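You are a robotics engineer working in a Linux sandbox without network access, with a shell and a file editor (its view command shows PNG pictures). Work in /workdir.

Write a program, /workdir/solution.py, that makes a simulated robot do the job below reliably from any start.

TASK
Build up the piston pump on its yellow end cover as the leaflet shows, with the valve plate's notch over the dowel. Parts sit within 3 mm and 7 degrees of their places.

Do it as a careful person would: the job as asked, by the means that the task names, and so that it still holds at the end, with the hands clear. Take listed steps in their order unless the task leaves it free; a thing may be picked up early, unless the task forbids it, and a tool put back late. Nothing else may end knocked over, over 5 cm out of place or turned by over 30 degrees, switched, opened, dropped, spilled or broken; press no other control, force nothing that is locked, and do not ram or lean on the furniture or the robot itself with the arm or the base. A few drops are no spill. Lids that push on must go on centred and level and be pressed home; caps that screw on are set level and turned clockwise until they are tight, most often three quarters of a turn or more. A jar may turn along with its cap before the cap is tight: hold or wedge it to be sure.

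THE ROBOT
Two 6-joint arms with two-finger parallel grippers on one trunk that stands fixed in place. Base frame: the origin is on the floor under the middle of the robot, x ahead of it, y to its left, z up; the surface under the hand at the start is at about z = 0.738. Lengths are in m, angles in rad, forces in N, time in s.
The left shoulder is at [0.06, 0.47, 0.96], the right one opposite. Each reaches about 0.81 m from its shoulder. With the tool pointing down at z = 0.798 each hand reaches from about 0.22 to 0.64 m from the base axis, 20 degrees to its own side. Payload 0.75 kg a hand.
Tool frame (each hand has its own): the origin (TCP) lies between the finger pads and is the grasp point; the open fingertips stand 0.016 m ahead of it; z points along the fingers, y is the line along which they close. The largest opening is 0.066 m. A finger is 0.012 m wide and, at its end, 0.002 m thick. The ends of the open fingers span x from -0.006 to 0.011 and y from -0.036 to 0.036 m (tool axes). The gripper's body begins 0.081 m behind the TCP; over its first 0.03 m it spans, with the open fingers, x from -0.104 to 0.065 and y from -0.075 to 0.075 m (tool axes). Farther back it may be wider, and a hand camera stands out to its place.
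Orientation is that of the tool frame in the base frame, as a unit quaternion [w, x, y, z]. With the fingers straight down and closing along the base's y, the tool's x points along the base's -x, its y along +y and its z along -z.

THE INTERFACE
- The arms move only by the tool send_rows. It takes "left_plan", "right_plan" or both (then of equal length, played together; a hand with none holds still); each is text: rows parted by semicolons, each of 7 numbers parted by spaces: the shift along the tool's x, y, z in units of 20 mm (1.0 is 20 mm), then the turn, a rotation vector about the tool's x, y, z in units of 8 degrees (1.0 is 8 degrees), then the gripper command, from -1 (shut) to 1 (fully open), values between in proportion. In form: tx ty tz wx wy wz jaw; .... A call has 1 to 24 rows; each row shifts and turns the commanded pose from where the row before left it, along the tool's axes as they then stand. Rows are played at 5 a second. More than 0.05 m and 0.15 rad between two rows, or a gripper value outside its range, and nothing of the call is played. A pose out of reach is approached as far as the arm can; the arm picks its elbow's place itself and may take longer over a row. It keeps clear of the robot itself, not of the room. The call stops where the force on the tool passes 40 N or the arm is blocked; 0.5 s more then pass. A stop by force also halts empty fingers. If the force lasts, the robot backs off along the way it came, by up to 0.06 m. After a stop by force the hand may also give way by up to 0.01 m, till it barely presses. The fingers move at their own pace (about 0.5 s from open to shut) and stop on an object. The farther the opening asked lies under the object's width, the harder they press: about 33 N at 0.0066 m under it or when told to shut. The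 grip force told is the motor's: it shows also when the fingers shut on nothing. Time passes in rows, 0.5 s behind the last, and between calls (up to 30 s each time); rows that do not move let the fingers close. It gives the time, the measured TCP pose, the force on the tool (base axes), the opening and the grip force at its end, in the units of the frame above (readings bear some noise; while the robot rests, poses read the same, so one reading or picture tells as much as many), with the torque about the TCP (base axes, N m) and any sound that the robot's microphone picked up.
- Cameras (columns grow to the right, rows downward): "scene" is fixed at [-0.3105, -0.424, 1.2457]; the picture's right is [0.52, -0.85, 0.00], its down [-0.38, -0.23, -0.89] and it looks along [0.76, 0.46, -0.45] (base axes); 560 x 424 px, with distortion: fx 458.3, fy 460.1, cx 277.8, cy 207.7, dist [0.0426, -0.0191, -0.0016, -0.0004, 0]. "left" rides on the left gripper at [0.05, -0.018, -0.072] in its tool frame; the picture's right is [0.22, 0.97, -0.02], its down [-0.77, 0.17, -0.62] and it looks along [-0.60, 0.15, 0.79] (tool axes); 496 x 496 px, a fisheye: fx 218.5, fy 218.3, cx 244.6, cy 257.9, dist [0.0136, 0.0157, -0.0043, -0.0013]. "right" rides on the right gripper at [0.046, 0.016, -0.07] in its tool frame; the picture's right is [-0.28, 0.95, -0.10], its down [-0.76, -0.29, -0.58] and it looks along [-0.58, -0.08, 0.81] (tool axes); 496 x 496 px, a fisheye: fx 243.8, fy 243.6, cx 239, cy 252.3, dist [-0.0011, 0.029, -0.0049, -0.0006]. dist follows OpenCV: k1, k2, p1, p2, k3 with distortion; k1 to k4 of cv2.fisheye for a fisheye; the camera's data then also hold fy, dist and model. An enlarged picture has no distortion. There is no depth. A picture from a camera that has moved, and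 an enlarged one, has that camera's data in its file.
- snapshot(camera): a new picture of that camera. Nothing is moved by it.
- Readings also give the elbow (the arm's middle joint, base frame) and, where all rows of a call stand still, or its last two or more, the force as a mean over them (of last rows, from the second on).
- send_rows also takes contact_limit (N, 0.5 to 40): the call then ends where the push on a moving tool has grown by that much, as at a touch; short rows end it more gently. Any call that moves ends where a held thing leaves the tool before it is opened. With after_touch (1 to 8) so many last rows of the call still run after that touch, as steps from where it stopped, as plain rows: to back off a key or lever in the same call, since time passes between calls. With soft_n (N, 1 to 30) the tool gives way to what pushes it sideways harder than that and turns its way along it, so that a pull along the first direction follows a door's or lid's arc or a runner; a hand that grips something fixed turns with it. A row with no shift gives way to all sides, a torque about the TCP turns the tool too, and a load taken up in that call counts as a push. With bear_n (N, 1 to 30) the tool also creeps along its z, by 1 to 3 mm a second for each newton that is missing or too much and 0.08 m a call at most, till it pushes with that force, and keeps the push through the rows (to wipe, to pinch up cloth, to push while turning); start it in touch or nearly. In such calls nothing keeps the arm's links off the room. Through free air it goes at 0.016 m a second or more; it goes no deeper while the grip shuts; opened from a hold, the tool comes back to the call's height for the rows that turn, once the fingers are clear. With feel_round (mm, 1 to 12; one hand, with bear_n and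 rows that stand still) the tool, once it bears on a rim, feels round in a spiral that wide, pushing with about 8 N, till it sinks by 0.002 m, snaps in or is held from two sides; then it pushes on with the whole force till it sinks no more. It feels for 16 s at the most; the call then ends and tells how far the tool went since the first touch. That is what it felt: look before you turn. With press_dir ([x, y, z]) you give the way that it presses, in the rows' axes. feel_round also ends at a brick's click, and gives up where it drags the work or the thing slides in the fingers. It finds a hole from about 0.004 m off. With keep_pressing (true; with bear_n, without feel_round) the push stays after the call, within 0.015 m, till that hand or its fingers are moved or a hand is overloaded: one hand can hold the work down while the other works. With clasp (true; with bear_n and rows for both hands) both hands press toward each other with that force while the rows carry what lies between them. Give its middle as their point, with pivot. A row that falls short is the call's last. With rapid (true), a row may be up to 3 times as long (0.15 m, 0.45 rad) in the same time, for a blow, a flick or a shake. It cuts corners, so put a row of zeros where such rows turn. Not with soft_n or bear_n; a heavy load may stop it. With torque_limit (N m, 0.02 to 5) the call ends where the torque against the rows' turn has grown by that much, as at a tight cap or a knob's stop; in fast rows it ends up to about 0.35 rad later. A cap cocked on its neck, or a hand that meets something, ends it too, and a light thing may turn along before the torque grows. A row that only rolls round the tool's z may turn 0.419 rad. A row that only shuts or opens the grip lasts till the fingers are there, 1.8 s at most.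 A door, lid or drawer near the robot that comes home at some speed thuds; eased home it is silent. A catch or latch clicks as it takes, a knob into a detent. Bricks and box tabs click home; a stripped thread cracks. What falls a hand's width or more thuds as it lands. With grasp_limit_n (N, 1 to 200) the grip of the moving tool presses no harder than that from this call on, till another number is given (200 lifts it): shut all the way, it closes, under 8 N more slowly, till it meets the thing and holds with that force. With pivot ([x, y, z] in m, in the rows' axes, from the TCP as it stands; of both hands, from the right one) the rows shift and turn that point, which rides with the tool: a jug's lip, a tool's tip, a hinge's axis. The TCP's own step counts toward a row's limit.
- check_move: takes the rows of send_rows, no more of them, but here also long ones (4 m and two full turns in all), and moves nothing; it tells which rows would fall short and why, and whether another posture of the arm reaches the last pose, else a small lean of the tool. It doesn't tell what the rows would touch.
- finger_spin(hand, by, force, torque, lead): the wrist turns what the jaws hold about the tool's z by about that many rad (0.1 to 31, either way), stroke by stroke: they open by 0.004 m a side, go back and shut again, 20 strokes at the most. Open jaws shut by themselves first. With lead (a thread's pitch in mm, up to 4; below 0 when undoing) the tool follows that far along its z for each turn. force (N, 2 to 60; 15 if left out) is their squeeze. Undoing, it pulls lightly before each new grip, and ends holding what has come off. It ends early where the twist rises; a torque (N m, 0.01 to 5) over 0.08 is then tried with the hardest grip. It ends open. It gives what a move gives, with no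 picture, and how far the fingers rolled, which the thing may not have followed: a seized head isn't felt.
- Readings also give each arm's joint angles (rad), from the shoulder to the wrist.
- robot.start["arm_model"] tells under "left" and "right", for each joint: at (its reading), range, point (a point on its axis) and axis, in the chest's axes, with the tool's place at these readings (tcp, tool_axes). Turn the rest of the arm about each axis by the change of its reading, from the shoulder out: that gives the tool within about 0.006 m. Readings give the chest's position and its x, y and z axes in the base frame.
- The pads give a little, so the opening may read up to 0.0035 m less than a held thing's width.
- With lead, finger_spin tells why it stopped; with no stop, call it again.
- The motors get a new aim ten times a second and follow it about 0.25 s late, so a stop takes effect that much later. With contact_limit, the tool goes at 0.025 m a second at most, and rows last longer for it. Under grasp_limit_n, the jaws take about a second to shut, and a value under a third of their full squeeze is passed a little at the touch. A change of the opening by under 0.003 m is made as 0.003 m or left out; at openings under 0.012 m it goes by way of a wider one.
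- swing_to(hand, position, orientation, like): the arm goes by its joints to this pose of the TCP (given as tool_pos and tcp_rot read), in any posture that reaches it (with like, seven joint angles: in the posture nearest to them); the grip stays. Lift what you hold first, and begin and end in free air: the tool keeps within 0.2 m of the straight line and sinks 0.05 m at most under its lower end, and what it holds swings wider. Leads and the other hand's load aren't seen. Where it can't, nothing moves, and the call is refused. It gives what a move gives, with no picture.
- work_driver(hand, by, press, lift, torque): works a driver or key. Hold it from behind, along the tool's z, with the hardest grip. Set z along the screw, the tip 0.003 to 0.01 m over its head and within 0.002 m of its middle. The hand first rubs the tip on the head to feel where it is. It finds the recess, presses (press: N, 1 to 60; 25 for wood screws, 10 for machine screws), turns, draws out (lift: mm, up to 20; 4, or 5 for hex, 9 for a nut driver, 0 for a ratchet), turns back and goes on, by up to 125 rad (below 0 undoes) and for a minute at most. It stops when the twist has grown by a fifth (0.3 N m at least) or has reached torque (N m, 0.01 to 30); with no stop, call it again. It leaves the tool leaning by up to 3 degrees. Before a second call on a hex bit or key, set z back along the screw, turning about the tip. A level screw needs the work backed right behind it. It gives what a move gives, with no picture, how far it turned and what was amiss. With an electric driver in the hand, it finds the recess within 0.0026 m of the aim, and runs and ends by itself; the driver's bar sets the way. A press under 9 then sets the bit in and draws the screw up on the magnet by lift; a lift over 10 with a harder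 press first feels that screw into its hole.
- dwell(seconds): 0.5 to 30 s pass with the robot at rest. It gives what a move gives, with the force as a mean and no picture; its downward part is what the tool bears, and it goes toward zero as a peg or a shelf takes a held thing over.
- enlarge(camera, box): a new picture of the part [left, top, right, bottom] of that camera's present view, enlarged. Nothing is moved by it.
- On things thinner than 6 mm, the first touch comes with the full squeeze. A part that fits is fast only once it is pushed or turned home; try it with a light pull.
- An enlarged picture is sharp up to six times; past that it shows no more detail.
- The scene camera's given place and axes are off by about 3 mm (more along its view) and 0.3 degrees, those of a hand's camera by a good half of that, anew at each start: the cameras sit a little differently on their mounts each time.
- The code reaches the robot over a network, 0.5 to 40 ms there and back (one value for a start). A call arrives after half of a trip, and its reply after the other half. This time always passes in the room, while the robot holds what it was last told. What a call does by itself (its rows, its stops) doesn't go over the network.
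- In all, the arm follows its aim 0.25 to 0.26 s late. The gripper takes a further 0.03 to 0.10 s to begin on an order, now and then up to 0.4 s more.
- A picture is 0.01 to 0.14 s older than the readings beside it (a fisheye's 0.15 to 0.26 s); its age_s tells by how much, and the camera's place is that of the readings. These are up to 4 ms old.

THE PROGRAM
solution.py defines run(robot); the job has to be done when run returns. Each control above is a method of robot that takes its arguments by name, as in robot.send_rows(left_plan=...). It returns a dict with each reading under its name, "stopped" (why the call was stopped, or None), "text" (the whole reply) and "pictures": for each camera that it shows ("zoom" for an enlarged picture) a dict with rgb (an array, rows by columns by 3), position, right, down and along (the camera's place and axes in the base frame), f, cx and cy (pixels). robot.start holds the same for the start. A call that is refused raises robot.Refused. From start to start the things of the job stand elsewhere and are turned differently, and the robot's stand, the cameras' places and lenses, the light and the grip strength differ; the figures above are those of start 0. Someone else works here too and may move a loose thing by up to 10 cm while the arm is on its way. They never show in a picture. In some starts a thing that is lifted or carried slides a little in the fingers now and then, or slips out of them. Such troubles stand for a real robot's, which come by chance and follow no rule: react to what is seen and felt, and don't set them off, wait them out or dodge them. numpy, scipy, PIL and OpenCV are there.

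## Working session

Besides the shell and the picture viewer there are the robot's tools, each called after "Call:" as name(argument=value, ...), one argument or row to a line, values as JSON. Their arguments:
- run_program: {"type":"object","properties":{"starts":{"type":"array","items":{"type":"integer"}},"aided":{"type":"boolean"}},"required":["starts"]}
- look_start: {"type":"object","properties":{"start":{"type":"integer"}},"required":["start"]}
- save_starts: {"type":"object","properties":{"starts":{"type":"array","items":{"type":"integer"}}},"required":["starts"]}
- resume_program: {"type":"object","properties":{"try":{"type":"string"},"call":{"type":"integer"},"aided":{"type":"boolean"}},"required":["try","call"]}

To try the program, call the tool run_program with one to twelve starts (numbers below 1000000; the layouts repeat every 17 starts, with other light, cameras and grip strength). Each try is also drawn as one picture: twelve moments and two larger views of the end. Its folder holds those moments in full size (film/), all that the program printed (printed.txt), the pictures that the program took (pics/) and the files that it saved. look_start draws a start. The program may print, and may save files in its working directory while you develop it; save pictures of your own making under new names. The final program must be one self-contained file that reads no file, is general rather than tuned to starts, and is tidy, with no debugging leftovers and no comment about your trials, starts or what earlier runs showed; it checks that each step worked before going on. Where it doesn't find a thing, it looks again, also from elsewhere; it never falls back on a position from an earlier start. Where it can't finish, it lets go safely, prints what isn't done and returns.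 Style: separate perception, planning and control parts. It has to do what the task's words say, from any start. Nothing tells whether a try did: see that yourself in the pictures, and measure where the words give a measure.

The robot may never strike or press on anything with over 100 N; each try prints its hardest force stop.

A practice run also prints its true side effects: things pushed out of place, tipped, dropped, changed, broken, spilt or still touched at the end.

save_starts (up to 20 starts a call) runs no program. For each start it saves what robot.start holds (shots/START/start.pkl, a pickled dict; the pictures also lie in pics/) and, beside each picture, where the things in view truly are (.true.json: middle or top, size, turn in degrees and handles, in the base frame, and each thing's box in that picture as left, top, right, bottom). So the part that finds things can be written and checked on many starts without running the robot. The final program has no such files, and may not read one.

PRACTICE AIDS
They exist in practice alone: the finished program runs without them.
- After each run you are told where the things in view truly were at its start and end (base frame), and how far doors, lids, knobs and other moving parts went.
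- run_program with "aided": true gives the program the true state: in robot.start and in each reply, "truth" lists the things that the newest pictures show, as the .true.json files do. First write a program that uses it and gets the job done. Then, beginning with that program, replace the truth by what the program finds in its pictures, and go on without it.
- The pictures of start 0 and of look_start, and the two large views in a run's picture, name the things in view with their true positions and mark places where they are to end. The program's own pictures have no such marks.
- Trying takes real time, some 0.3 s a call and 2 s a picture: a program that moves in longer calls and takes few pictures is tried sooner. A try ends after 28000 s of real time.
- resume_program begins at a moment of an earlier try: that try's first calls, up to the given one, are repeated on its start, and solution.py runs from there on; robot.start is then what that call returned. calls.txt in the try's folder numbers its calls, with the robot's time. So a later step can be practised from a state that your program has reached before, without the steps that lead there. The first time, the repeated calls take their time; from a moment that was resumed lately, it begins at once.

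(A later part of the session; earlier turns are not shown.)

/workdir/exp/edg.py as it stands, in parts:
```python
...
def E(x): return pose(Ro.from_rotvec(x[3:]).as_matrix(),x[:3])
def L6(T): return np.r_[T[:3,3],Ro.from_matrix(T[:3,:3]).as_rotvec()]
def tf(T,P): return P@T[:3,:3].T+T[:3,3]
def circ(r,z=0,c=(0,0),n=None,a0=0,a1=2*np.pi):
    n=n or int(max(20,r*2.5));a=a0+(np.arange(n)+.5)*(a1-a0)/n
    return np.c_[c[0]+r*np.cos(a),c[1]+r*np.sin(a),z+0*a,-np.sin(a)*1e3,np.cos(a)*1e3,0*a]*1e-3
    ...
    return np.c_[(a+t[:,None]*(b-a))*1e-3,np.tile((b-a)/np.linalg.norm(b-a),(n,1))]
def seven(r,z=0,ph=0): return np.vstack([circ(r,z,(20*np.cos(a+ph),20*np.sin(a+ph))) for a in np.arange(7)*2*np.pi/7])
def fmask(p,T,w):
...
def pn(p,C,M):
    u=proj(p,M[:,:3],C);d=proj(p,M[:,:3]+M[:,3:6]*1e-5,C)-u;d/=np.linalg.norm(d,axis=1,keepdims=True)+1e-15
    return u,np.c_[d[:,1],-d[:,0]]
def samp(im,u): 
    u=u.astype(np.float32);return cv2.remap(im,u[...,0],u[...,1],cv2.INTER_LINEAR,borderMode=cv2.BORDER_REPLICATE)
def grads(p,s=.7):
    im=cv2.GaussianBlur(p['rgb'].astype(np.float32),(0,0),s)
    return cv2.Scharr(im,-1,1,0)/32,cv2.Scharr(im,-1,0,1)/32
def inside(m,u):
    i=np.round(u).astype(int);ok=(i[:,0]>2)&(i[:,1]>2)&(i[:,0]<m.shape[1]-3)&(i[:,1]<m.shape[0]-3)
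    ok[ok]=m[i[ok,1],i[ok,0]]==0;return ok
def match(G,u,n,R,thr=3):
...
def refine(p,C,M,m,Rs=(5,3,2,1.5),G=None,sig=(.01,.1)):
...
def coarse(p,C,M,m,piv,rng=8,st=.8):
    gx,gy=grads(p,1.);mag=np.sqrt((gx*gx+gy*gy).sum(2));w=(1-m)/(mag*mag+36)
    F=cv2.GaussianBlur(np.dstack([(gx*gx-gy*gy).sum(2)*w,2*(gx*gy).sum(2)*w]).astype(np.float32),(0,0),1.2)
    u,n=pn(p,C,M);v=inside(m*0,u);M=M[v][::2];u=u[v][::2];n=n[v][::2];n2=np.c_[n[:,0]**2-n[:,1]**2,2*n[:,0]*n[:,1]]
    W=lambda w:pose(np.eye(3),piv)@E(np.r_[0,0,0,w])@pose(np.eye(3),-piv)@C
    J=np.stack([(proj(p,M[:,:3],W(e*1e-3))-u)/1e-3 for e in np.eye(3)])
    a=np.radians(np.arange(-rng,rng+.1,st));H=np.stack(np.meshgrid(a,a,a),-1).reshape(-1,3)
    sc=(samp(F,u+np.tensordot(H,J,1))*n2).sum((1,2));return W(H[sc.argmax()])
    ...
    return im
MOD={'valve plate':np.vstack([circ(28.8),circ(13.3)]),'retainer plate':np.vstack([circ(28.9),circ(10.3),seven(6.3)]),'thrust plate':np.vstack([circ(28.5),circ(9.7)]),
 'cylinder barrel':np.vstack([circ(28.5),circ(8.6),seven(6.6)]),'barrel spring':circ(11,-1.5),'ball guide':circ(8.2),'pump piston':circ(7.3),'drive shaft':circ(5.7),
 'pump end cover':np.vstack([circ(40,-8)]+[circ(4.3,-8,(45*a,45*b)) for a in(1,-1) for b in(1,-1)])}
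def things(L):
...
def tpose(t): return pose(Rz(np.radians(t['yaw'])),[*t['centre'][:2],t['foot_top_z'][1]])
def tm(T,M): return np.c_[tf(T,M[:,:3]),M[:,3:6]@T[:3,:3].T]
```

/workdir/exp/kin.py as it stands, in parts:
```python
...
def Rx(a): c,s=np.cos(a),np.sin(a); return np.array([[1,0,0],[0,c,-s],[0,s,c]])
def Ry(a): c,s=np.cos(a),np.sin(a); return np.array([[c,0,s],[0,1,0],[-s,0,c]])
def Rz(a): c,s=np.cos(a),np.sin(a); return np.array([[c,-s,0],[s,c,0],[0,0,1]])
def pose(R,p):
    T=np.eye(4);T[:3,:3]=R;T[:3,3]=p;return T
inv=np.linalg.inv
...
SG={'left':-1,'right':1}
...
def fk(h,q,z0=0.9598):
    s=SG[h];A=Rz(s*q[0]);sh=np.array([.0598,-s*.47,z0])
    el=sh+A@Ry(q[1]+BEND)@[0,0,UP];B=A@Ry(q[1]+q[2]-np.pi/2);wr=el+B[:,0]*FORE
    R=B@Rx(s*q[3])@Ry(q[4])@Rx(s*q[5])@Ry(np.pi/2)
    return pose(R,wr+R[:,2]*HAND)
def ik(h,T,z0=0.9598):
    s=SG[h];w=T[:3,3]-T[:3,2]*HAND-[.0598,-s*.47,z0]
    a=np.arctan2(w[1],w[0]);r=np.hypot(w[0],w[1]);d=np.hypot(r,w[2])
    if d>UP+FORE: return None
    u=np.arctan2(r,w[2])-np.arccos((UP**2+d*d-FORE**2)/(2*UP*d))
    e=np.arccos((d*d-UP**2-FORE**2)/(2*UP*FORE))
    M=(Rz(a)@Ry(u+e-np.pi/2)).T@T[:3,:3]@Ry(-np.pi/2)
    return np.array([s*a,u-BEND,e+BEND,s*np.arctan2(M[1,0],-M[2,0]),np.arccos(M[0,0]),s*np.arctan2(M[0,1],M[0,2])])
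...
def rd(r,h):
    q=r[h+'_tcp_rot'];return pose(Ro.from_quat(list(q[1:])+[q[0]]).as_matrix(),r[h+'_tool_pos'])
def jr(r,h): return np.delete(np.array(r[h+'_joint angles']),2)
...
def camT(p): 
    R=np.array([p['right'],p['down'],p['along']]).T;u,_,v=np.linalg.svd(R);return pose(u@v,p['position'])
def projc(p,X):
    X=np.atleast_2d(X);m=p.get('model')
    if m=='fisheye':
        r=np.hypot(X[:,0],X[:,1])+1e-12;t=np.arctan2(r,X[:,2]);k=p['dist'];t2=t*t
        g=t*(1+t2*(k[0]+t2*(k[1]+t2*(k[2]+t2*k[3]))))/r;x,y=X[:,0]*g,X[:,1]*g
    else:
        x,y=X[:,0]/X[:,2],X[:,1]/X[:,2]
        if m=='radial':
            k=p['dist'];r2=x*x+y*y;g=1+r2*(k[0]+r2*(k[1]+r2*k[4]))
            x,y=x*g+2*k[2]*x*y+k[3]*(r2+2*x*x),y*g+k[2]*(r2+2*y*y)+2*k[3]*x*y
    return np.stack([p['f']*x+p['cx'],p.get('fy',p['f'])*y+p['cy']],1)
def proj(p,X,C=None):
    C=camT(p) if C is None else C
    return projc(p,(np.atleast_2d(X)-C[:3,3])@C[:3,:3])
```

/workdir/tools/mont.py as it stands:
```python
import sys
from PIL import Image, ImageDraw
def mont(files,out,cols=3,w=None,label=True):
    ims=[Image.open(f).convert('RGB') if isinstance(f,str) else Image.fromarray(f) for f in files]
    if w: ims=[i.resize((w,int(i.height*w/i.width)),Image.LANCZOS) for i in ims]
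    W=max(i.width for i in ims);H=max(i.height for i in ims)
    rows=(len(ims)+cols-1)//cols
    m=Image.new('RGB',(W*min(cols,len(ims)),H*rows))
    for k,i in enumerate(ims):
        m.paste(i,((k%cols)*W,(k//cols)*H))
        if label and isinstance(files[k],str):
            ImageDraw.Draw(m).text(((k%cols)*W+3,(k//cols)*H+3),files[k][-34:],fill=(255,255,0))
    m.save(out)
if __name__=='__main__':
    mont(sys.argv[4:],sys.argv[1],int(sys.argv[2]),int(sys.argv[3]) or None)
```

View /workdir/v/a.png

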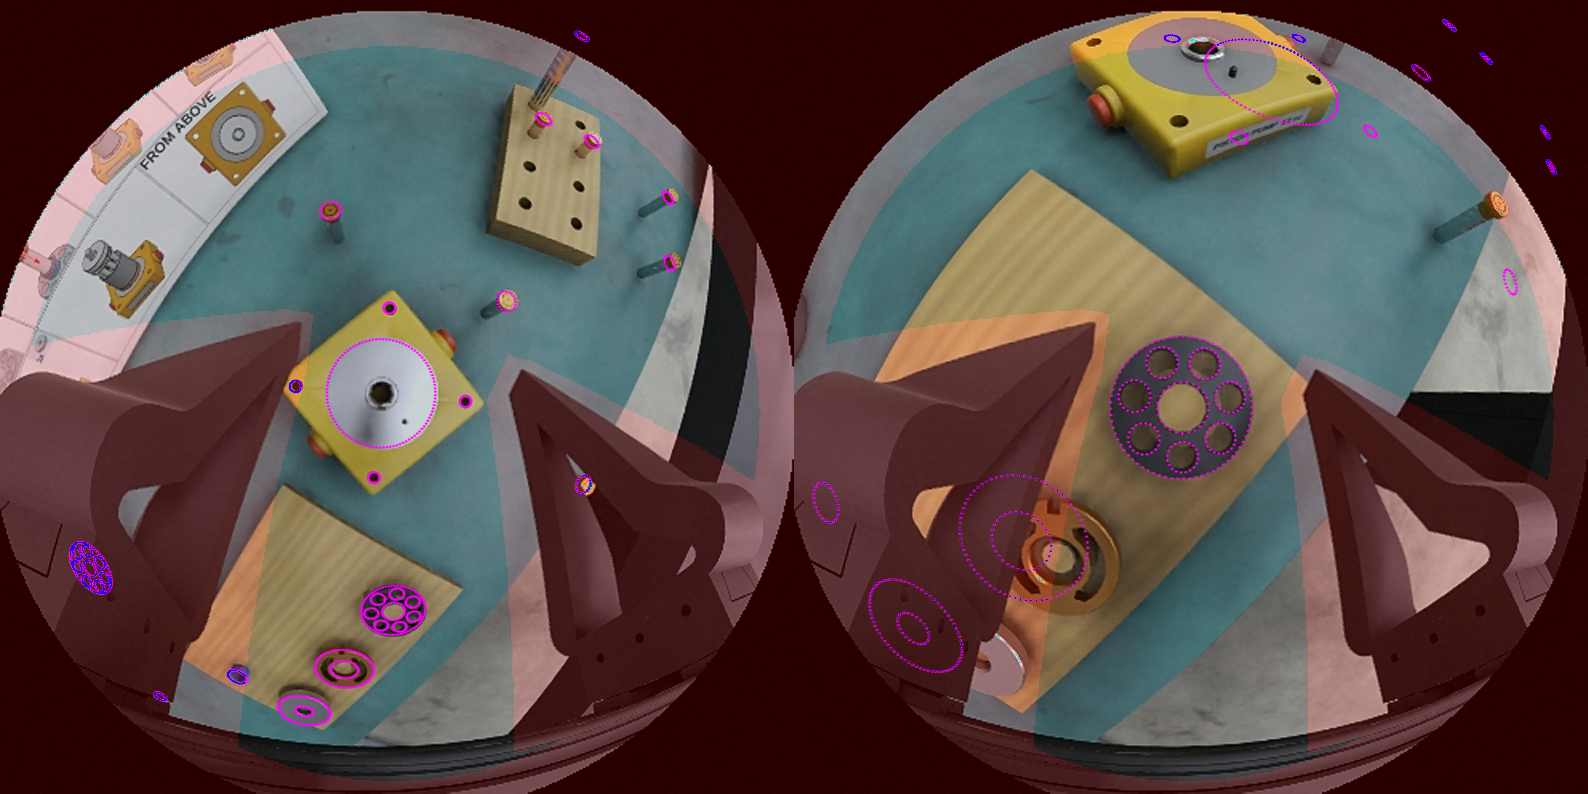

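```bash
cd /workdir; cat >> exp/edg.py <<'E'
def rays(p,u):
    u=np.asarray(u,float).reshape(-1,1,2);K=np.array([[p['f'],0,p['cx']],[0,p.get('fy',p['f']),p['cy']],[0,0,1.]])
    if p.get('model')=='fisheye':
        x=(u[:,0]-K[:2,2])/np.diag(K)[:2];r=np.linalg.norm(x,axis=1)+1e-9;t=np.linspace(0,1.7,500);k=p['dist'];t2=t*t
        a=np.interp(r,t*(1+t2*(k[0]+t2*(k[1]+t2*(k[2]+t2*k[3])))),t);return np.c_[x*(np.sin(a)/r)[:,None],np.cos(a)]
    x=cv2.undistortPoints(u,K,np.array(p.get('dist',[0.]*5),float))[:,0];d=np.c_[x,np.ones(len(x))];return d/np.linalg.norm(d,axis=1,keepdims=True)
def fmask(p,T,w):
    H,W=p['rgb'].shape[:2];y,x=np.mgrid[1.5:H:4,1.5:W:4];K=inv(T)@camT(p);dc=rays(p,np.c_[x.ravel(),y.ravel()]);d=dc@K[:3,:3].T;e=K[:3,3]
    m=dc[:,2]<np.cos(1.05)
    for s in(1,-1):
        A=np.array([[0,-s,0],[0,0,1],[0,s,.5],[1,0,.2],[-1,0,.2]]);b=np.array([-w/2+.003,.02,w/2+.005+.01,.011+.004,.007+.004])
        den=d@A.T;t=(b-A@e)/den;m|=np.maximum(np.where(den<0,t,0).max(1),0)<np.where(den>0,t,9).min(1)
    return cv2.resize(m.reshape(x.shape).astype(np.uint8),(W,H),interpolation=cv2.INTER_NEAREST)
E
time python3 /tmp/a.py
```

```text
cover 0 dz -6.59 h 135 res 0.44 4.90(4) 6.98(13) 8.56(23) 10.22(39) 11.58(33) 12.64(16) 40.00(27) | 4.56(11)
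cover 4 dz 0.02 h 132 res 0.53 7.80(32) 9.30(77) 11.16(69) 12.08(57) 13.20(5) 40.16(16) 41.14(9) | 4.46(19)
cover 13 dz -1.10 h 139 res 0.46 5.04(8) 7.04(17) 8.54(32) 10.32(47) 11.48(50) 12.62(16) 40.04(33) | 4.48(18)
valve 0 dz 0.58 h 142 res 0.25 7.56(18) 10.66(3) 11.70(4) 12.26(7) 13.54(39) 16.22(25) 21.90(3) 23.18(23) 28.76(36) 29.24(19) | 
valve 4 dz -0.43 h 141 res 0.41 9.12(9) 9.90(14) 10.92(6) 12.36(12) 13.46(101) 16.24(50) 20.66(3) 23.18(33) 28.76(60) 29.24(17) | 
valve 13 dz -0.11 h 148 res 0.11 9.58(38) 10.50(9) 12.36(13) 13.50(57) 16.26(32) 22.06(4) 23.18(23) 28.80(45) 29.30(20) | 
retainer 0 dz -0.64 h 139 res 0.30 9.86(22) 10.36(20) 13.68(5) 14.34(4) 15.84(5) 16.26(5) 24.46(4) 28.44(16) 28.88(43) | 
retainer 4 dz -0.67 h 140 res 0.35 6.74(8) 8.34(14) 10.46(49) 13.18(7) 13.50(7) 14.26(5) 15.70(6) 16.04(6) 24.20(4) 25.30(4) 25.44(4) 25.78(4) 28.46(23) 28.88(36) | 
retainer 13 dz -0.33 h 145 res 0.37 6.38(6) 7.08(8) 8.78(16) 9.38(7) 10.28(30) 13.50(7) 13.86(6) 14.80(5) 15.36(4) 16.42(4) 16.58(4) 16.76(4) 17.28(5) 24.64(5) 25.28(4) 25.72(4) 28.46(19) 28.88(50) | 
thrust 0 dz 1.02 h 144 res 0.13 5.52(12) 8.02(25) 9.66(80) 28.50(51) 29.12(13) | 
thrust 4 dz 0.92 h 144 res 0.15 4.66(4) 5.38(4) 6.46(7) 8.04(17) 9.64(116) 18.20(3) 19.44(4) 20.08(3) 21.04(3) 28.52(66) 29.16(13) | 
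thrust 13 dz 0.69 h 146 res 0.15 5.52(19) 6.36(5) 7.98(26) 9.64(89) 28.52(56) 29.16(13) | 
cylinder 0 dz -0.47 h 144 res 0.22 7.84(16) 8.76(13) 13.68(4) 28.50(26) 29.14(6) | 
cylinder 4 dz -0.06 h 143 res 0.25 7.86(30) 8.94(91) 13.24(14) 13.96(8) 22.96(3) 23.88(4) 24.52(5) 24.86(5) 25.04(5) 26.22(7) 28.50(58) 29.12(19) | 6.70(4) 7.56(4)
cylinder 13 dz 0.13 h 147 res 0.22 7.84(24) 8.94(78) 13.28(14) 14.02(8) 14.60(6) 15.76(4) 25.02(6) 26.22(7) 28.50(71) 29.12(11) | 4.06(4) 6.68(4) 7.62(4)
spring 0 dz 1.47 h 145 res 0.15 8.34(13) 8.70(17) 9.66(7) 11.00(20) | 
spring 4 dz 7.34 h 148 res 0.85 6.46(4) 7.02(4) 7.60(4) 7.80(4) 8.72(6) 9.32(4) 9.88(4) 11.06(5) | 
spring 13 dz 6.72 h 164 res 0.62 8.56(5) 9.00(5) 10.96(12) | 
guide 0 dz -8.03 h 141 res 0.60 7.08(3) 8.20(29) 9.20(22) 10.04(10) 11.62(12) | 
guide 4 dz 12.71 h 119 res 0.40 5.82(3) 6.72(4) 7.34(6) 8.20(12) 9.02(6) 9.70(4) | 
guide 13 dz -1.76 h 144 res 0.54 7.28(20) 8.20(39) 9.16(27) 9.74(30) 11.12(32) | 
shaft 0 dz 3.02 h 140 res 0.09 5.70(74) 7.60(15) | 
shaft 4 dz 5.92 h 156 res 0.07 5.70(55) 7.68(20) | 
shaft 13 dz 4.66 h 145 res 0.09 5.70(77) 7.62(19) | 
pump piston 0 dz 6.42 h 197 res 0.10 0.80(59) 4.52(61) 5.36(60) 7.30(80) 7.80(19) | 
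pump piston 4 dz 7.41 h 209 res 0.09 0.80(59) 4.52(59) 5.38(59) 7.30(72) 7.78(25) | 
pump piston 13 dz 7.17 h 199 res 0.09 0.80(66) 4.50(67) 5.36(67) 7.30(90) 7.78(19) | 
real	0m6.447s
user	0m6.612s
sys	0m0.202s
```

View /workdir/v/a.png

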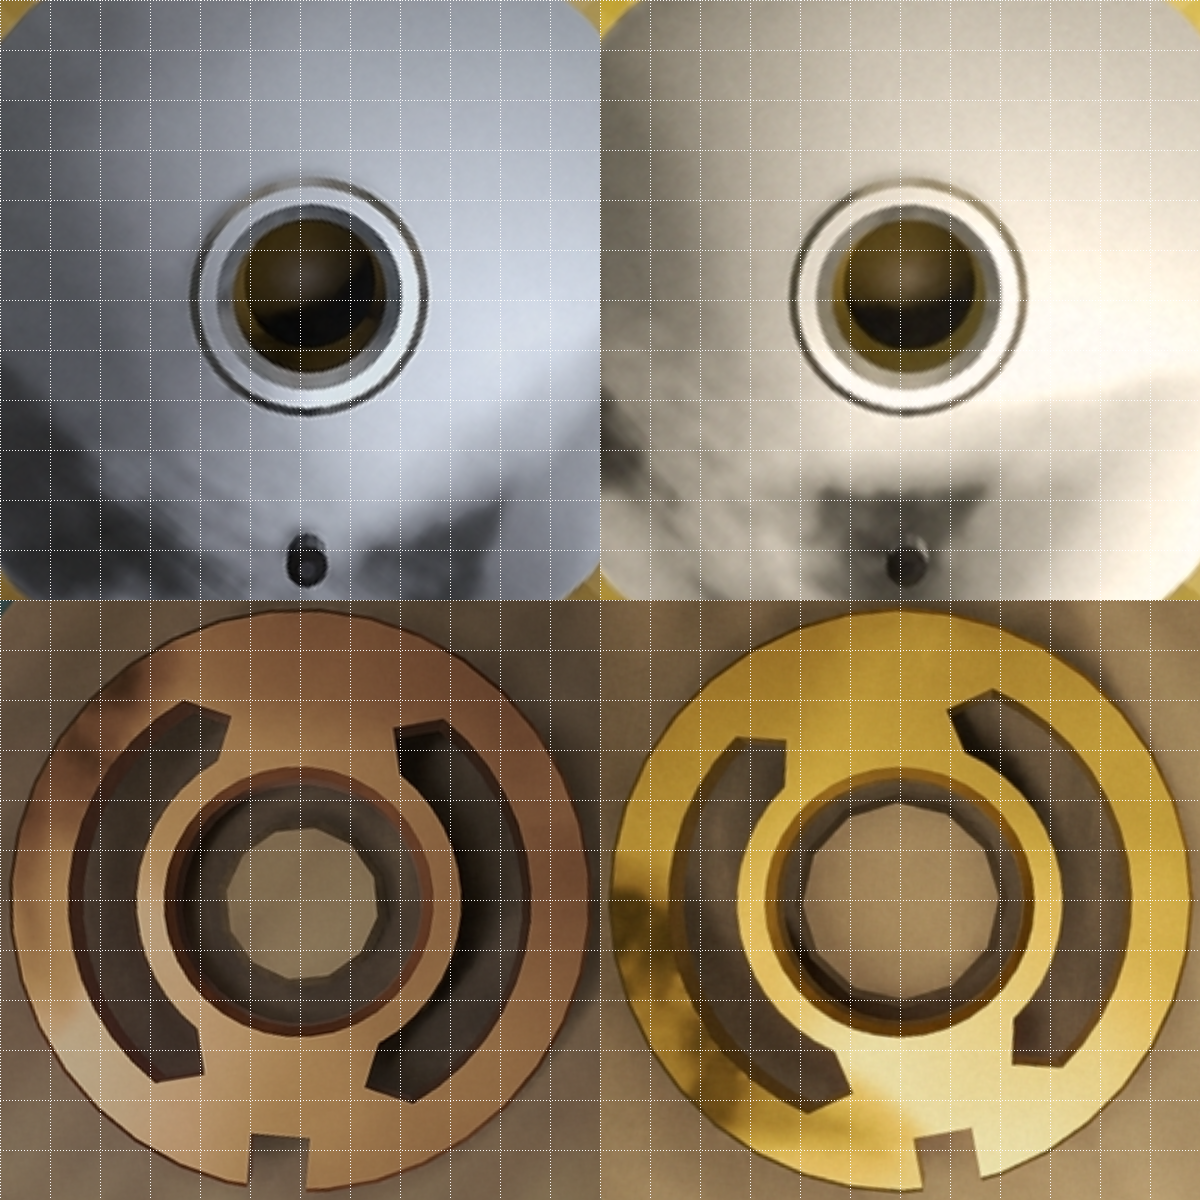

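```bash
cd /workdir; cat > /tmp/b.py <<'E'
import sys; sys.path[:0]=['exp']
from edg import *
np.set_printoptions(precision=3)
D=pickle.load(open('/tmp/D.pkl','rb'))
for s in D:
  for o in [o for o in D[s][1] if o['n'] in('cover','valve','retainer','shaft')][::2]:
    p,z=o['p'],o['z'];y,x=np.mgrid[:496,:496]
    u=projc(p,rays(z,np.c_[x.ravel(),y.ravel()])).reshape(496,496,2)
    a=cv2.remap(p['rgb'].astype(np.float32).mean(2),*u.astype(np.float32).transpose(2,0,1),cv2.INTER_CUBIC);b=z['rgb'].astype(np.float32).mean(2)
    k=z['f']/p['f'];hp=lambda a,s:cv2.GaussianBlur(a,(0,0),s)-cv2.GaussianBlur(a,(0,0),6*k)
    c,W=cv2.findTransformECC(hp(b,1.3*k),hp(a,k),np.eye(2,3,dtype=np.float32),cv2.MOTION_AFFINE,(3,50,1e-6),None,1)
    print(s,o['h'],round(k,1),round(c,3),(W[:,:2]-np.eye(2)).ravel()*100,(W@[248,248,1]-248)/k)
E
python3 /tmp/b.py
cat > exp/ba.py <<'E'
from edg import *
import scipy.sparse as sp
np.set_printoptions(precision=2)
D=pickle.load(open('/tmp/D.pkl','rb'))
# curve: radius, z, pitch, count, phase
CV={'valve plate':[[28.6,0,0,1],[13.4,0,0,1]],'retainer plate':[[28.8,0,0,1],[10.3,0,0,1],[6.3,0,20,7]],'thrust plate':[[28.3,0,0,1],[9.6,0,0,1]],
 'cylinder barrel':[[28.3,0,0,1],[8.9,0,0,1],[6.6,0,19.7,7]],'barrel spring':[[11,-1.5,0,1]],'ball guide':[[8.1,0,0,1]],'pump piston':[[7.05,0,0,1]],'drive shaft':[[5.5,0,0,1]],
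 'pump end cover':[[40,-6.5,0,1],[4.5,-6.5,63.64,4]]}
off={};g=[]
for n in CV:
    for j,c in enumerate(CV[n]): off[n,j]=len(g);g+=c[:3]
g=np.array(g,float);g0=g.copy();NG=len(g)
def model(th,O):
    Ms=[];Dg=[];ix=[]
    for k,t in enumerate(th):
        n=t['name'];T=pose(Rz(np.radians(t['yaw'])+O[k,3]),tpose(t)[:3,3]+O[k,:3])
        for j,c in enumerate(CV[n]):
            r,z,pt=g[off[n,j]:off[n,j]+3]
            for a in np.arange(c[3])*2*np.pi/c[3]+(np.pi/4 if c[3]==4 else 0):
                M=tm(T,circ(r,z,(pt*np.cos(a),pt*np.sin(a)),n=int(max(20,c[0]*2.5))));Ms.append(M);N=len(M)
                Dg.append(np.stack([np.cross(M[:,3:],[0,0,1]),np.tile([0,0,1.],(N,1)),np.tile(T[:3,:3]@[np.cos(a),np.sin(a),0]*(c[3]>1),(N,1)),np.cross([0,0,1],M[:,:3]-T[:3,3])*1e3],1)*1e-3);ix.append(np.tile([off[n,j],k],(N,1)))
    return np.vstack(Ms),np.vstack(Dg),np.vstack(ix)
O={s:np.zeros((len(D[s][0]),4)) for s in D}
V=[(s,o) for s in D for o in D[s][1] if o['n']!='jaw']
for s,o in V:
    T=rd(o['r'],o['h']);o['m']=[fmask(p,T,.066) if p else None for p in(o['p'],o['z'])]
oo={};N=NG
for s in D: oo[s]=N;N+=O[s].size
NV=N;N+=6*len(V)
for R in(3,2.5,2,1.5,1.2,1):
    H=np.zeros((N,N));b=np.zeros(N);MM={s:model(D[s][0],O[s]) for s in D};tot=[]
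    for vi,(s,o) in enumerate(V):
        M,Dg,ix=MM[s];C=o['C'];o['H']=np.zeros((6,6))
        for p,m,w0,RR in((o['p'],o['m'][0],1/.6,R),(o['z'],o['m'][1],1/.6,R*R*1.5)):
            if not p: continue
            u,n=pn(p,C,M);v=np.where(inside(m,u)&(tf(inv(C),M[:,:3])[:,2]>.02))[0]
            if len(v)<5: continue
            d,ok,gg=match(grads(p),u[v],n[v],RR,5);v=v[ok];d=d[ok];P=M[v,:3]
            A=np.stack([((proj(p,P+e*1e-6,C)-u[v])*n[v]).sum(1)*1e6 for e in np.eye(3)],1)
            Jg=np.einsum('nkj,nj->nk',Dg[v],A);Ac=A@C[:3,:3];Jv=-np.c_[Ac,np.cross(tf(inv(C),P),Ac)]
            vals=np.c_[Jg[:,:3],A,Jg[:,3],Jv];cols=np.c_[ix[v,:1]+np.arange(3),oo[s]+4*ix[v,1:]+np.arange(4),np.tile(NV+6*vi+np.arange(6),(len(v),1))]
            w=w0/np.sqrt(1+(d/(RR/3))**2);J=sp.csr_matrix(((vals*w[:,None]).ravel(),(np.repeat(np.arange(len(v)),13),cols.ravel())),shape=(len(v),N))
            H+=(J.T@J).toarray();b+=J.T@(d*w);tot+=list(abs(d));o['H']+=(Jv.T*w*w)@Jv
    pr=np.r_[np.tile([1/.5,1/.05,1/.5],NG//3),np.tile([1/4e-4,1/4e-4,1/3e-4,1/.006],(NV-NG)//4),np.tile([300]*3+[60]*3,len(V))]**2
    for j in(0,1): pr[off['pump end cover',j]+1]=.2
    cur=np.r_[g-g0,np.concatenate([O[s].ravel() for s in D]),np.zeros(6*len(V))]
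    x=np.linalg.solve(H+np.diag(pr),b-pr*cur);g+=x[:NG]
    for s in D: O[s]+=x[oo[s]:oo[s]+O[s].size].reshape(-1,4)
    for vi,(s,o) in enumerate(V): o['C']=o['C']@E(x[NV+6*vi:NV+6*vi+6])
    print(R,len(tot),np.median(tot))
for k,i in off.items(): print(k,g[i:i+3])
pickle.dump([(s,o['h'],o['r'],camT(o['p']),o['C'],o['H']) for s,o in V],open('/tmp/V.pkl','wb'));pickle.dump((D,O),open('/tmp/D2.pkl','wb'))
E
cd exp; time python3 ba.py
```

```text
0 left 2.3 0.886 [ 0.106 -0.012 -0.1    0.079] [-0.49  -0.287]
0 left 3.2 0.974 [ 0.139  0.197 -0.07   0.135] [-0.531 -0.417]
0 left 3.2 0.951 [ 0.079  0.141 -0.075 -0.135] [-0.417 -0.433]
0 right 1.9 0.9 [ 0.138 -0.    -0.006  0.138] [-0.581 -0.492]
0 right 5.4 0.965 [0.502 0.265 0.143 1.231] [-0.621 -0.755]
4 left 2.0 0.926 [ 0.095 -0.017 -0.019  0.022] [-0.484 -0.489]
4 left 2.9 0.954 [ 0.041 -0.029  0.07   0.204] [-0.162 -0.437]
4 left 2.9 0.916 [ 0.168  0.074 -0.151 -0.191] [-0.399 -0.393]
4 right 2.2 0.908 [ 0.071  0.048 -0.059 -0.023] [-0.48  -0.592]
4 right 5.7 0.972 [ 0.298  0.097 -0.27   0.555] [-0.54  -0.648]
13 left 2.0 0.843 [ 0.056 -0.116  0.096  0.068] [-0.492 -0.481]
13 left 2.8 0.97 [ 0.193  0.147 -0.222  0.122] [-0.836 -0.377]
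13 left 2.8 0.954 [ 0.004  0.121 -0.031 -0.293] [-0.603 -0.495]
13 right 2.1 0.855 [ 0.19  -0.017 -0.04   0.066] [-0.429 -0.439]
13 right 5.7 0.961 [ 0.591 -0.155  0.073  0.158] [-0.383 -0.603]
3 85233 0.7300057835804248
2.5 84387 0.49620231243782376
2 82663 0.3938983979347895
1.5 79554 0.34799150444916727
1.2 74290 0.2966083726730382
1 73982 0.28987258084883877
('valve plate', 0) [28.51  0.04  0.  ]
('valve plate', 1) [13.26 -0.03  0.  ]
('retainer plate', 0) [28.96  0.06  0.  ]
('retainer plate', 1) [ 9.65 -0.16  0.  ]
('retainer plate', 2) [ 7.36  0.08 21.18]
('thrust plate', 0) [28.66 -0.22  0.  ]
('thrust plate', 1) [9.54 0.14 0.  ]
('cylinder barrel', 0) [28.53  0.04  0.  ]
('cylinder barrel', 1) [ 8.01 -0.07  0.  ]
('cylinder barrel', 2) [ 7.58  0.02 20.38]
('barrel spring', 0) [10.74 -1.5   0.  ]
('ball guide', 0) [7.68 0.05 0.  ]
('pump piston', 0) [7.07 0.02 0.  ]
('drive shaft', 0) [5.53 0.02 0.  ]
('pump end cover', 0) [40.75 -5.82  0.  ]
('pump end cover', 1) [ 4.1  -5.91 62.  ]
real	0m9.219s
user	0m8.475s
sys	0m0.638s
```

```bash
cd /workdir; sed -i "s/p\['f'\]\*x+p\['cx'\],p.get('fy',p\['f'\])\*y+p\['cy'\]\]/p['f']*x+p['cx']-.5,p.get('fy',p['f'])*y+p['cy']-.5]/" exp/kin.py; sed -i "s/u=np.asarray(u,float).reshape(-1,1,2);/u=np.asarray(u,float).reshape(-1,1,2)+.5;/" exp/edg.py
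cat > /tmp/b.py <<'E'
import sys; sys.path[:0]=['exp']
from edg import *
D=pickle.load(open('/tmp/D.pkl','rb'))
for s in D:
  th,out=D[s]
  for nm in('retainer','cylinder'):
    o=[o for o in out if o['n']==nm][0];t=[t for t in th if nm in t['name']][0];T=tpose(t);p=o['z']
    a=np.arange(360)*np.pi/180;v=samp(p['rgb'].astype(np.float32).mean(2),proj(p,tf(T,np.c_[np.cos(a),np.sin(a),0*a]*.02),o['C'])[None])[0]
    print(s,nm,np.degrees(np.angle((v*np.exp(7j*a)).sum()*(1 if nm=='retainer' else -1)))/7)
E
python3 /tmp/b.py
```

```text
0 retainer -10.11637094042514
0 cylinder -12.952484529140596
4 retainer 8.16048079022447
4 cylinder -12.766149905251183
13 retainer -10.800342186418915
13 cylinder -12.953786312299657
```

```bash
cd /workdir/exp; sed -i "s/def seven(r,z=0,ph=0)/def seven(r,z=0,ph=np.pi\/2)/; s/circ(40,-8)\]+\[circ(4.3,-8,(45\*a,45\*b))/circ(41,-6)]+[circ(4.2,-6,(44*a,44*b))/; s/circ(7.3)/circ(7.05)/; s/circ(5.7)/circ(5.5)/" edg.py
sed -i "s/np.pi\/4 if c\[3\]==4 else 0/np.pi\/4 if c[3]==4 else np.pi\/2/; s/\[\[40,-6.5,0,1\],\[4.5,-6.5,63.64,4\]\]/[[41,-6,0,1],[4.2,-6,62.2,4]]/" ba.py
cat > init.py <<'E'
from edg import *
D=pickle.load(open('/tmp/D.pkl','rb'))
for s,(th,out) in D.items():
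    M=np.vstack([tm(tpose(t),MOD[t['name']]) for t in th])
    for h in SG:
        x0=np.median([o['x'] for o in out if o['h']==h],0)
        for o in out:
            if o['h']!=h: continue
            p=o['p'];T=rd(o['r'],h);m=fmask(p,T,o['r'][h+'_width']);C0=camT(p)
            C=coarse(p,T@E(x0)@inv(T)@C0,M,m,T[:3,3],3,.5);o['C'],i=refine(p,C,M,m,(12,9,6,4,3,2,1.5),sig=(.001,.002));o['x']=L6(inv(T)@o['C']@inv(C0)@T)
pickle.dump(D,open('/tmp/D.pkl','wb'))
E
python3 init.py; python3 ba.py
cat > em.py <<'E'
from edg import *
np.set_printoptions(precision=1,formatter={'float':lambda v:'%5.1f'%v})
V=pickle.load(open('/tmp/V.pkl','rb'))
for s,h,r,C0,C,H in V:
    if s==0:
        T=rd(r,h);x=L6(inv(T)@C@inv(C0)@T);sd=np.sqrt(np.diag(inv(H+np.eye(6))))
        print(h[0],jr(r,h),x[:3]*1e3,np.degrees(x[3:]),'world',T[:3,:3]@x[:3]*1e3,'%.2f'%np.degrees(sd[3:]).max())
E
python3 em.py
```

```text
3 89870 0.43824362775559894
2.5 89627 0.3541230102898528
2 88693 0.33705718285068625
1.5 86621 0.3143530019776004
1.2 81916 0.2760607171636166
1 81843 0.2682251485252598
('valve plate', 0) [28.54  0.04  0.  ]
('valve plate', 1) [13.28 -0.03  0.  ]
('retainer plate', 0) [28.92 -0.11  0.  ]
('retainer plate', 1) [ 9.82 -0.03  0.  ]
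('retainer plate', 2) [ 6.22  0.15 19.55]
('thrust plate', 0) [28.64 -0.24  0.  ]
('thrust plate', 1) [9.5  0.16 0.  ]
('cylinder barrel', 0) [28.48 -0.01  0.  ]
('cylinder barrel', 1) [ 8.1  -0.01  0.  ]
('cylinder barrel', 2) [ 5.9   0.02 19.45]
('barrel spring', 0) [10.77 -1.53  0.  ]
('ball guide', 0) [7.64 0.05 0.  ]
('pump piston', 0) [7.06 0.04 0.  ]
('drive shaft', 0) [5.51 0.01 0.  ]
('pump end cover', 0) [40.81 -5.63  0.  ]
('pump end cover', 1) [ 4.13 -5.71 62.03]
l [  0.9   0.9   0.7   0.3   1.0   2.6] [  0.2   3.5   5.9] [  2.6  -0.7   5.7] world [ -2.6  -4.2  -4.8] 0.10
l [  0.9   1.0   0.9   0.4   0.7   2.5] [  0.4   6.7   5.0] [  2.2  -0.5   6.8] world [ -5.5  -5.0  -3.9] 0.14
l [  0.9   1.2   0.4   0.3   1.2   2.4] [  2.2   1.5   6.3] [  2.3  -2.6   5.2] world [ -1.3  -4.7  -4.8] 0.09
l [  0.8   0.8   0.9   0.5   0.9   2.3] [ -1.6   5.2   7.4] [  2.0  -1.4   6.2] world [ -4.8  -4.4  -6.5] 0.09
l [  0.6   0.1   2.1   0.6   0.5   2.2] [ -1.9   5.9   3.5] [  1.7  -0.8   7.1] world [ -5.0  -3.1  -4.0] 0.06
l [  0.6   0.3   2.2   1.4   0.3   1.3] [ -3.5   8.8   2.9] [  0.5  -1.0   7.4] world [ -8.0  -3.6  -4.5] 0.14
l [  0.6   0.5   1.8   0.1   0.9   2.0] [  1.5   0.3   3.3] [  2.8  -1.7   6.4] world [ -0.5  -1.8  -3.1] 0.16
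l [  0.5   0.1   2.1   1.0   0.5   1.6] [ -5.1   7.8   4.7] [  0.8  -1.8   7.1] world [ -7.5  -2.4  -6.9] 0.05
l [  0.7   0.2   1.9   0.5   0.6   2.2] [ -1.6   5.7   4.7] [  1.6  -0.7   7.1] world [ -5.0  -3.1  -4.7] 0.06
l [  0.7   0.4   2.0   1.2   0.3   1.6] [ -2.0   7.8   3.8] [  0.5  -0.8   7.4] world [ -7.0  -3.5  -4.3] 0.11
l [  0.8   0.6   1.5   0.1   1.0   2.0] [  1.8  -1.6   2.0] [  1.8  -1.4   6.0] world [  1.0  -2.3  -1.8] 0.12
l [  0.7   0.2   1.9   1.0   0.5   1.7] [ -3.8   7.3   6.3] [  0.9  -1.5   7.1] world [ -6.8  -2.9  -7.2] 0.08
l [  0.4   0.0   2.2   0.6   0.5   2.1] [ -3.1   5.4   2.0] [  1.5  -0.8   7.1] world [ -5.1  -2.3  -3.3] 0.07
l [  0.4   0.3   2.3   1.6   0.3   1.2] [ -4.8   8.6   1.8] [  0.0  -1.4   7.3] world [ -8.3  -3.7  -4.3] 0.09
l [  0.4   0.4   1.9   0.1   0.8   2.0] [ -2.1   1.0   2.7] [  2.6   1.2   6.5] world [ -1.2   1.7  -2.9] 0.24
l [  0.3   0.0   2.2   1.1   0.5   1.6] [ -5.4   7.5   3.1] [  0.6  -1.8   7.0] world [ -7.3  -2.6  -5.9] 0.06
l [  0.4   0.9   0.6   0.3   1.1   2.6] [ -1.3   4.9   3.8] [  2.8  -0.4   5.8] world [ -3.0  -4.0  -3.8] 0.08
l [  0.4   1.0   0.9   0.4   0.7   2.5] [ -2.0   5.0   2.0] [  0.6   1.5   5.5] world [ -3.9  -3.3  -2.7] 0.09
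l [  0.4   1.1   0.5   0.3   1.1   2.5] [ -0.7   4.1   4.9] [  2.9  -1.1   5.9] world [ -2.4  -3.7  -4.6] 0.12
l [  0.3   0.9   0.8   0.5   0.9   2.3] [ -2.4   6.4   5.0] [  2.1  -1.0   6.3] world [ -4.4  -5.0  -5.2] 0.08
l [  0.3   0.2   1.9   0.6   0.6   2.2] [ -1.9   5.2   3.4] [  1.5  -0.9   7.1] world [ -3.7  -3.8  -3.8] 0.07
l [  0.3   0.5   2.0   1.1   0.3   1.6] [ -3.7   7.6   2.8] [  0.4  -0.6   7.3] world [ -6.3  -4.5  -4.4] 0.05
l [  0.4   0.6   1.5   0.1   1.0   2.0] [  1.7  -0.2   1.9] [  2.5  -2.1   6.5] world [  0.4  -1.8  -1.7] 0.23
l [  0.3   0.3   1.9   1.0   0.6   1.7] [ -4.5   7.5   4.0] [  0.7  -1.7   7.0] world [ -6.5  -4.1  -5.8] 0.06
l [  0.1   0.4   1.6   0.5   0.6   2.3] [-13.1   1.6   6.0] [  0.7   1.6   6.0] world [ -7.3   2.5 -12.3] 0.12
l [  0.1   0.6   1.7   0.8   0.4   2.0] [ -5.2   6.8   4.4] [ -0.0  -0.1   6.7] world [ -4.9  -5.2  -6.5] 0.43
l [  0.1   0.8   1.2   0.1   1.1   2.1] [ -1.2   0.5   5.4] [  1.7  -3.3   5.6] world [ -0.8   0.3  -5.5] 0.28
l [  0.0   0.4   1.7   0.9   0.6   1.8] [ -5.5   7.3   2.9] [  1.0  -1.3   6.9] world [ -6.2  -4.5  -5.7] 0.08
r [  0.7   0.4   1.5   0.4   0.7   2.4] [ -2.5   0.1   0.9] [  1.1  -1.3  -1.6] world [ -0.5  -1.5  -2.2] 0.06
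r [  0.7   0.6   1.6   0.7   0.4   2.2] [ -0.2  -3.1   0.9] [  1.6  -0.9  -2.0] world [ -2.6   1.7  -0.8] 0.09
r [  0.8   0.8   1.0   0.1   1.2   2.1] [ -1.7   0.7  -1.7] [  1.0  -1.8  -1.4] world [  1.1  -1.7   1.6] 0.08
r [  0.6   0.4   1.6   0.8   0.6   2.0] [ -1.3  -2.1   1.1] [  1.6  -1.0  -1.8] world [ -2.1   0.4  -1.6] 0.04
r [  0.1  -0.3   2.1   0.4   0.9   2.4] [ -2.7  -1.0   1.1] [  0.7  -1.3  -1.8] world [ -1.9  -0.1  -2.4] 0.08
r [  0.1  -0.1   2.4   0.7   0.5   2.1] [ -0.0  -3.1   2.1] [  1.6  -1.0  -2.0] world [ -0.7   3.3  -1.7] 0.04
r [  0.2   0.1   2.0   0.1   1.1   2.0] [ -1.9   0.8   0.1] [  1.2  -1.2  -1.5] world [  0.1  -2.1  -0.3] 0.12
r [ -0.0  -0.3   2.2   0.7   0.8   2.0] [ -0.9  -2.5   1.8] [  1.4  -1.4  -1.9] world [ -1.3   2.3  -1.9] 0.05
r [  1.0   0.1   1.9   0.5   0.6   2.3] [ -2.1  -0.2  -0.8] [  1.1  -1.1  -1.9] world [ -0.4  -2.2  -0.6] 0.12
r [  1.0   0.2   2.0   0.7   0.4   2.1] [ -0.7  -2.4  -0.9] [  1.5  -0.4  -1.9] world [ -2.5  -0.7   0.2] 0.07
r [  1.0   0.4   1.5   0.1   1.1   2.1] [ -3.9  -0.0  -3.0] [  0.6  -1.3  -1.5] world [  1.9  -3.7   2.7] 0.09
r [  0.9   0.1   2.0   0.9   0.6   1.8] [ -1.5  -1.5  -0.6] [  1.8  -0.6  -1.8] world [ -1.5  -1.6  -0.6] 0.24
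r [  0.5  -0.5   2.5   0.6   0.7   2.1] [ -2.6  -0.6   0.3] [  1.4  -0.9  -1.9] world [ -1.3  -1.6  -1.8] 0.09
r [  0.5  -0.4   2.7   0.9   0.4   1.8] [  0.2  -2.4   0.0] [  1.9  -0.3  -2.0] world [ -2.1   1.2   0.1] 0.08
r [  0.7  -0.2   2.4   0.1   0.9   2.0] [ -3.6   0.9  -2.2] [  1.0  -0.8  -1.9] world [  1.6  -3.5   1.8] 0.48
r [  0.4  -0.5   2.6   0.9   0.8   1.6] [ -1.9  -2.1   0.7] [  2.2  -0.6  -1.7] world [ -2.3  -0.2  -1.8] 0.08
r [  0.2  -0.3   2.4   0.6   0.6   2.1] [ -2.0  -1.8   1.3] [  1.2  -1.0  -1.9] world [ -1.9   0.6  -2.2] 0.09
r [  0.2  -0.2   2.5   0.9   0.4   1.8] [  2.1  -4.2   0.9] [  2.1  -0.6  -2.2] world [ -1.1   4.6   0.5] 0.07
r [  0.3   0.0   2.2   0.1   0.9   2.0] [ -6.2  -7.6  -9.5] [ -3.7   1.0  -1.8] world [ -8.8  -5.6   8.8] 0.69
r [  0.1  -0.3   2.5   1.0   0.7   1.7] [ -1.3  -3.6   1.7] [  2.0  -0.9  -1.8] world [ -2.6   2.5  -2.1] 0.05
```

```bash
cd /workdir/exp; cat >> kin.py <<'E'
def frames(h,q,z0=0.9598):
    s=SG[h];A=Rz(s*q[0]);sh=np.array([.0598,-s*.47,z0]);U=A@Ry(q[1])
    el=sh+U@[.05955,0,.3];B=A@Ry(q[1]+q[2]-np.pi/2);wr=el+B[:,0]*FORE;F=B@Rx(s*q[3]);W=F@Ry(q[4]);R=W@Rx(s*q[5])@Ry(np.pi/2)
    return np.array([sh,sh,el,wr,wr,wr]),np.array([s*A[:,2],A[:,1],A[:,1],s*B[:,0],F[:,1],s*W[:,0]]),[A,U,B,F,W,R],wr+R[:,2]*HAND
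def grav(h,q,load=0):
    P,Ax,R,tcp=frames(h,q)
    ms=[(1,.7926,P[1]+R[1]@[.0207,0,.2265]),(2,.3222,P[2]+R[2]@[.1057,0,0]),(3,.4148,P[3]+R[3]@[-.0487,.0068,0]),(4,.1154,P[4]+R[4]@[.0467,0,.0106]),(5,.4216,P[5]+R[5]@[-.0342,0,.094]),(5,.1726,P[5]+R[5]@[0,0,.145]),(5,load,tcp)]
    return np.array([sum(Ax[j]@np.cross(c-P[j],[0,0,-9.81*m]) for k,m,c in ms if k>=j) for j in range(6)])
E
cat > em.py <<'E'
from edg import *
np.set_printoptions(precision=1,formatter={'float':lambda v:'%5.2f'%v})
V=pickle.load(open('/tmp/V.pkl','rb'))
def true(h,q,x,g):
    dq=x[:6]+x[12:18]*g+x[18:24]*np.tanh(g/.03)+x[24:30]*np.sin(q)+x[30:36]*np.cos(q)
    T=fk(h,q+dq);P,A,R,t=frames(h,q);T[:3,3]+=R[1]@x[42:45]+R[2]@x[45:48]
    return E(x[36:42])@T@E(x[6:12])
for name,on in(('off',[]),('comp',[2]),('comp+bl',[2,3]),('comp+harm',[2,4,5]),('comp+base+len',[2,6,7]),('all',[2,3,4,5,6,7])):
  print(name)
  for s in(0,4,13):
    for h in SG:
        W=[]
        for s_,h_,r,C0,C,H in V:
            if (s_,h_)==(s,h):
                T=rd(r,h);q=ik(h,T);S=inv(H+np.eye(6))*3+np.diag([2e-4]*3+[1e-3]*3)**2;W.append((q,inv(T)@C0,C,np.linalg.cholesky(inv(S)).T,grav(h,q)))
        sd=np.full(48,1e-8);sd[:12]=[.1]*6+[.003]*3+[.004]*3
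        for k in on: sd[6*k:6*k+6]=.05 if k<6 else .005
        res=lambda x:np.array([L6(inv(C)@true(h,q,x,g)@K) for q,K,C,L,g in W])
        o=least_squares(lambda y:np.r_[np.concatenate([w[3]@e for w,e in zip(W,res(y*sd))]),y],np.zeros(48),loss='soft_l1',max_nfev=25);x=o.x*sd
        e=np.median(abs(res(x)),0);print(' ',s,h[0],'%.0f'%o.cost,len(W),e[:3]*1e3,np.degrees(e[3:]),np.degrees(x[:6]),*([np.degrees(x[13:18]),x[6:9]*1e3,np.degrees(x[9:12])] if name=='comp' else []))
E
time OMP_NUM_THREADS=1 python3 em.py
```

```text
off
  0 l 286 28 [ 0.97  0.95  0.51] [ 0.14  0.18  0.07] [ 1.26  0.18  0.21 -3.66 -1.14 -2.98]
  0 r 159 20 [ 0.97  0.71  0.74] [ 0.16  0.16  0.06] [ 0.38  0.02 -0.38 -1.59  1.37 -0.28]
  4 l 363 28 [ 0.65  0.62  0.52] [ 0.15  0.17  0.06] [-0.21  0.07 -0.01  0.03  0.25  0.53]
  4 r 162 20 [ 0.61  1.09  0.33] [ 0.07  0.13  0.05] [ 1.48 -0.01  0.44 -3.42 -2.34 -1.31]
  13 l 245 28 [ 0.77  0.64  0.50] [ 0.20  0.13  0.07] [ 0.59 -0.18  0.30 -1.87 -0.47 -0.08]
  13 r 141 20 [ 0.49  0.63  0.64] [ 0.13  0.17  0.05] [ 0.96 -0.02  0.20 -2.82 -0.51  1.77]
comp
  0 l 277 28 [ 0.88  1.04  0.55] [ 0.11  0.20  0.10] [ 1.26 -0.13  0.37 -3.58 -1.21 -2.90] [ 0.02 -0.02  1.28  0.49  0.39] [ 0.01  1.64  0.79] [ 0.25  0.32  0.00]
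  0 r 151 20 [ 1.06  0.97  0.77] [ 0.20  0.17  0.06] [ 0.35  0.62 -1.43 -1.49  1.47 -0.44] [-0.05  0.24  0.00 -0.62  0.31] [ 0.04  1.04 -0.85] [ 0.44  0.20 -0.00]
  4 l 361 28 [ 0.58  0.58  0.62] [ 0.14  0.16  0.07] [-0.22 -0.07  0.22  0.00  0.24  0.55] [ 0.01 -0.06  0.16  0.45 -0.60] [-0.04 -0.51  0.26] [ 0.12 -0.11 -0.00]
  4 r 149 20 [ 0.58  0.97  0.29] [ 0.09  0.10  0.05] [ 1.53 -0.70  0.67 -3.14 -2.24 -1.24] [ 0.05 -0.02  1.31  0.00  0.06] [ 1.74 -2.85 -4.36] [-0.17  0.61 -0.00]
  13 l 243 28 [ 0.77  0.61  0.48] [ 0.21  0.13  0.08] [ 0.56 -0.12  0.31 -1.99 -0.49 -0.02] [-0.00 -0.01  0.04  0.51  0.35] [-0.13  0.47  0.44] [ 0.08 -0.18  0.00]
  13 r 133 20 [ 0.41  0.50  0.65] [ 0.11  0.12  0.04] [ 0.91 -0.21  0.49 -2.69 -0.51  1.80] [ 0.01 -0.09  1.07  0.76 -0.14] [-0.10 -1.14  0.04] [-0.14  0.11  0.00]
comp+bl
  0 l 273 28 [ 0.96  1.08  0.55] [ 0.14  0.19  0.06] [ 1.23 -0.15  0.20 -3.51 -1.23 -2.94]
  0 r 146 20 [ 1.05  0.97  0.72] [ 0.18  0.17  0.04] [ 0.32  0.39 -1.10 -1.33  1.38 -0.57]
  4 l 359 28 [ 0.59  0.59  0.61] [ 0.14  0.12  0.06] [-0.22 -0.09  0.21  0.03  0.26  0.53]
  4 r 148 20 [ 0.63  0.93  0.29] [ 0.10  0.10  0.05] [ 1.52 -0.59  0.53 -3.11 -2.27 -1.28]
  13 l 242 28 [ 0.73  0.61  0.52] [ 0.21  0.13  0.08] [ 0.56 -0.07  0.23 -2.01 -0.49  0.00]
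  13 r 131 20 [ 0.35  0.46  0.62] [ 0.12  0.12  0.04] [ 0.88 -0.27  0.29 -2.57 -0.56  1.70]
comp+harm
  0 l 252 28 [ 0.70  0.89  0.52] [ 0.10  0.18  0.07] [ 0.43 -2.04  0.42 -3.13 -0.83 -3.00]
  0 r 115 20 [ 0.63  0.97  0.62] [ 0.14  0.13  0.08] [ 0.76 -0.47 -1.42 -4.36  2.49  0.92]
  4 l 329 28 [ 0.54  0.70  0.48] [ 0.16  0.17  0.05] [-0.83 -1.89  0.55  0.05 -0.28  0.10]
  4 r 113 20 [ 0.62  0.59  0.38] [ 0.13  0.11  0.09] [-0.71 -0.71 -1.29 -2.51 -0.25 -1.80]
  13 l 221 28 [ 0.60  0.49  0.59] [ 0.17  0.15  0.07] [ 0.22 -2.37  1.05 -2.32 -0.36  0.08]
  13 r 79 20 [ 0.22  0.64  0.50] [ 0.17  0.09  0.04] [-0.57 -3.06  0.07 -2.50  0.33  1.57]
comp+base+len
  0 l 170 28 [ 0.62  0.39  0.46] [ 0.11  0.16  0.07] [ 0.97  0.03  0.01 -3.49 -1.16 -3.16]
  0 r 70 20 [ 0.40  0.27  0.32] [ 0.11  0.08  0.04] [ 0.41 -0.49 -0.72 -1.44  1.45 -0.48]
  4 l 313 28 [ 0.43  0.51  0.37] [ 0.12  0.10  0.06] [-0.41  0.43  0.04  0.08  0.12  0.42]
  4 r 37 20 [ 0.41  0.18  0.24] [ 0.06  0.10  0.03] [ 1.11  0.19 -1.13 -3.20 -2.06 -1.71]
  13 l 217 28 [ 0.38  0.37  0.52] [ 0.19  0.09  0.08] [ 0.37 -0.57  0.36 -1.82 -0.56 -0.17]
  13 r 107 20 [ 0.47  0.35  0.41] [ 0.10  0.13  0.03] [ 0.72 -0.58 -0.03 -2.67 -0.52  1.60]
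all
  0 l 155 28 [ 0.54  0.43  0.48] [ 0.12  0.16  0.05] [ 0.70 -0.78 -0.06 -3.56 -1.22 -2.64]
  0 r 63 20 [ 0.34  0.26  0.27] [ 0.06  0.07  0.05] [ 0.44 -1.24 -0.67 -4.72  2.25  1.24]
  4 l 295 28 [ 0.31  0.40  0.46] [ 0.12  0.11  0.04] [-0.95 -0.95  0.60  0.28 -0.30 -0.03]
  4 r 30 20 [ 0.34  0.20  0.22] [ 0.03  0.07  0.02] [ 1.24 -0.68 -0.94 -4.87 -1.72 -0.87]
  13 l 193 28 [ 0.30  0.51  0.51] [ 0.15  0.10  0.07] [ 0.02 -0.25  0.88 -2.09 -0.06 -0.56]
  13 r 60 20 [ 0.35  0.57  0.26] [ 0.12  0.08  0.02] [ 0.08 -2.76  0.15 -2.74 -0.54  1.38]
real	1m52.488s
user	1m50.522s
sys	0m0.062s
```

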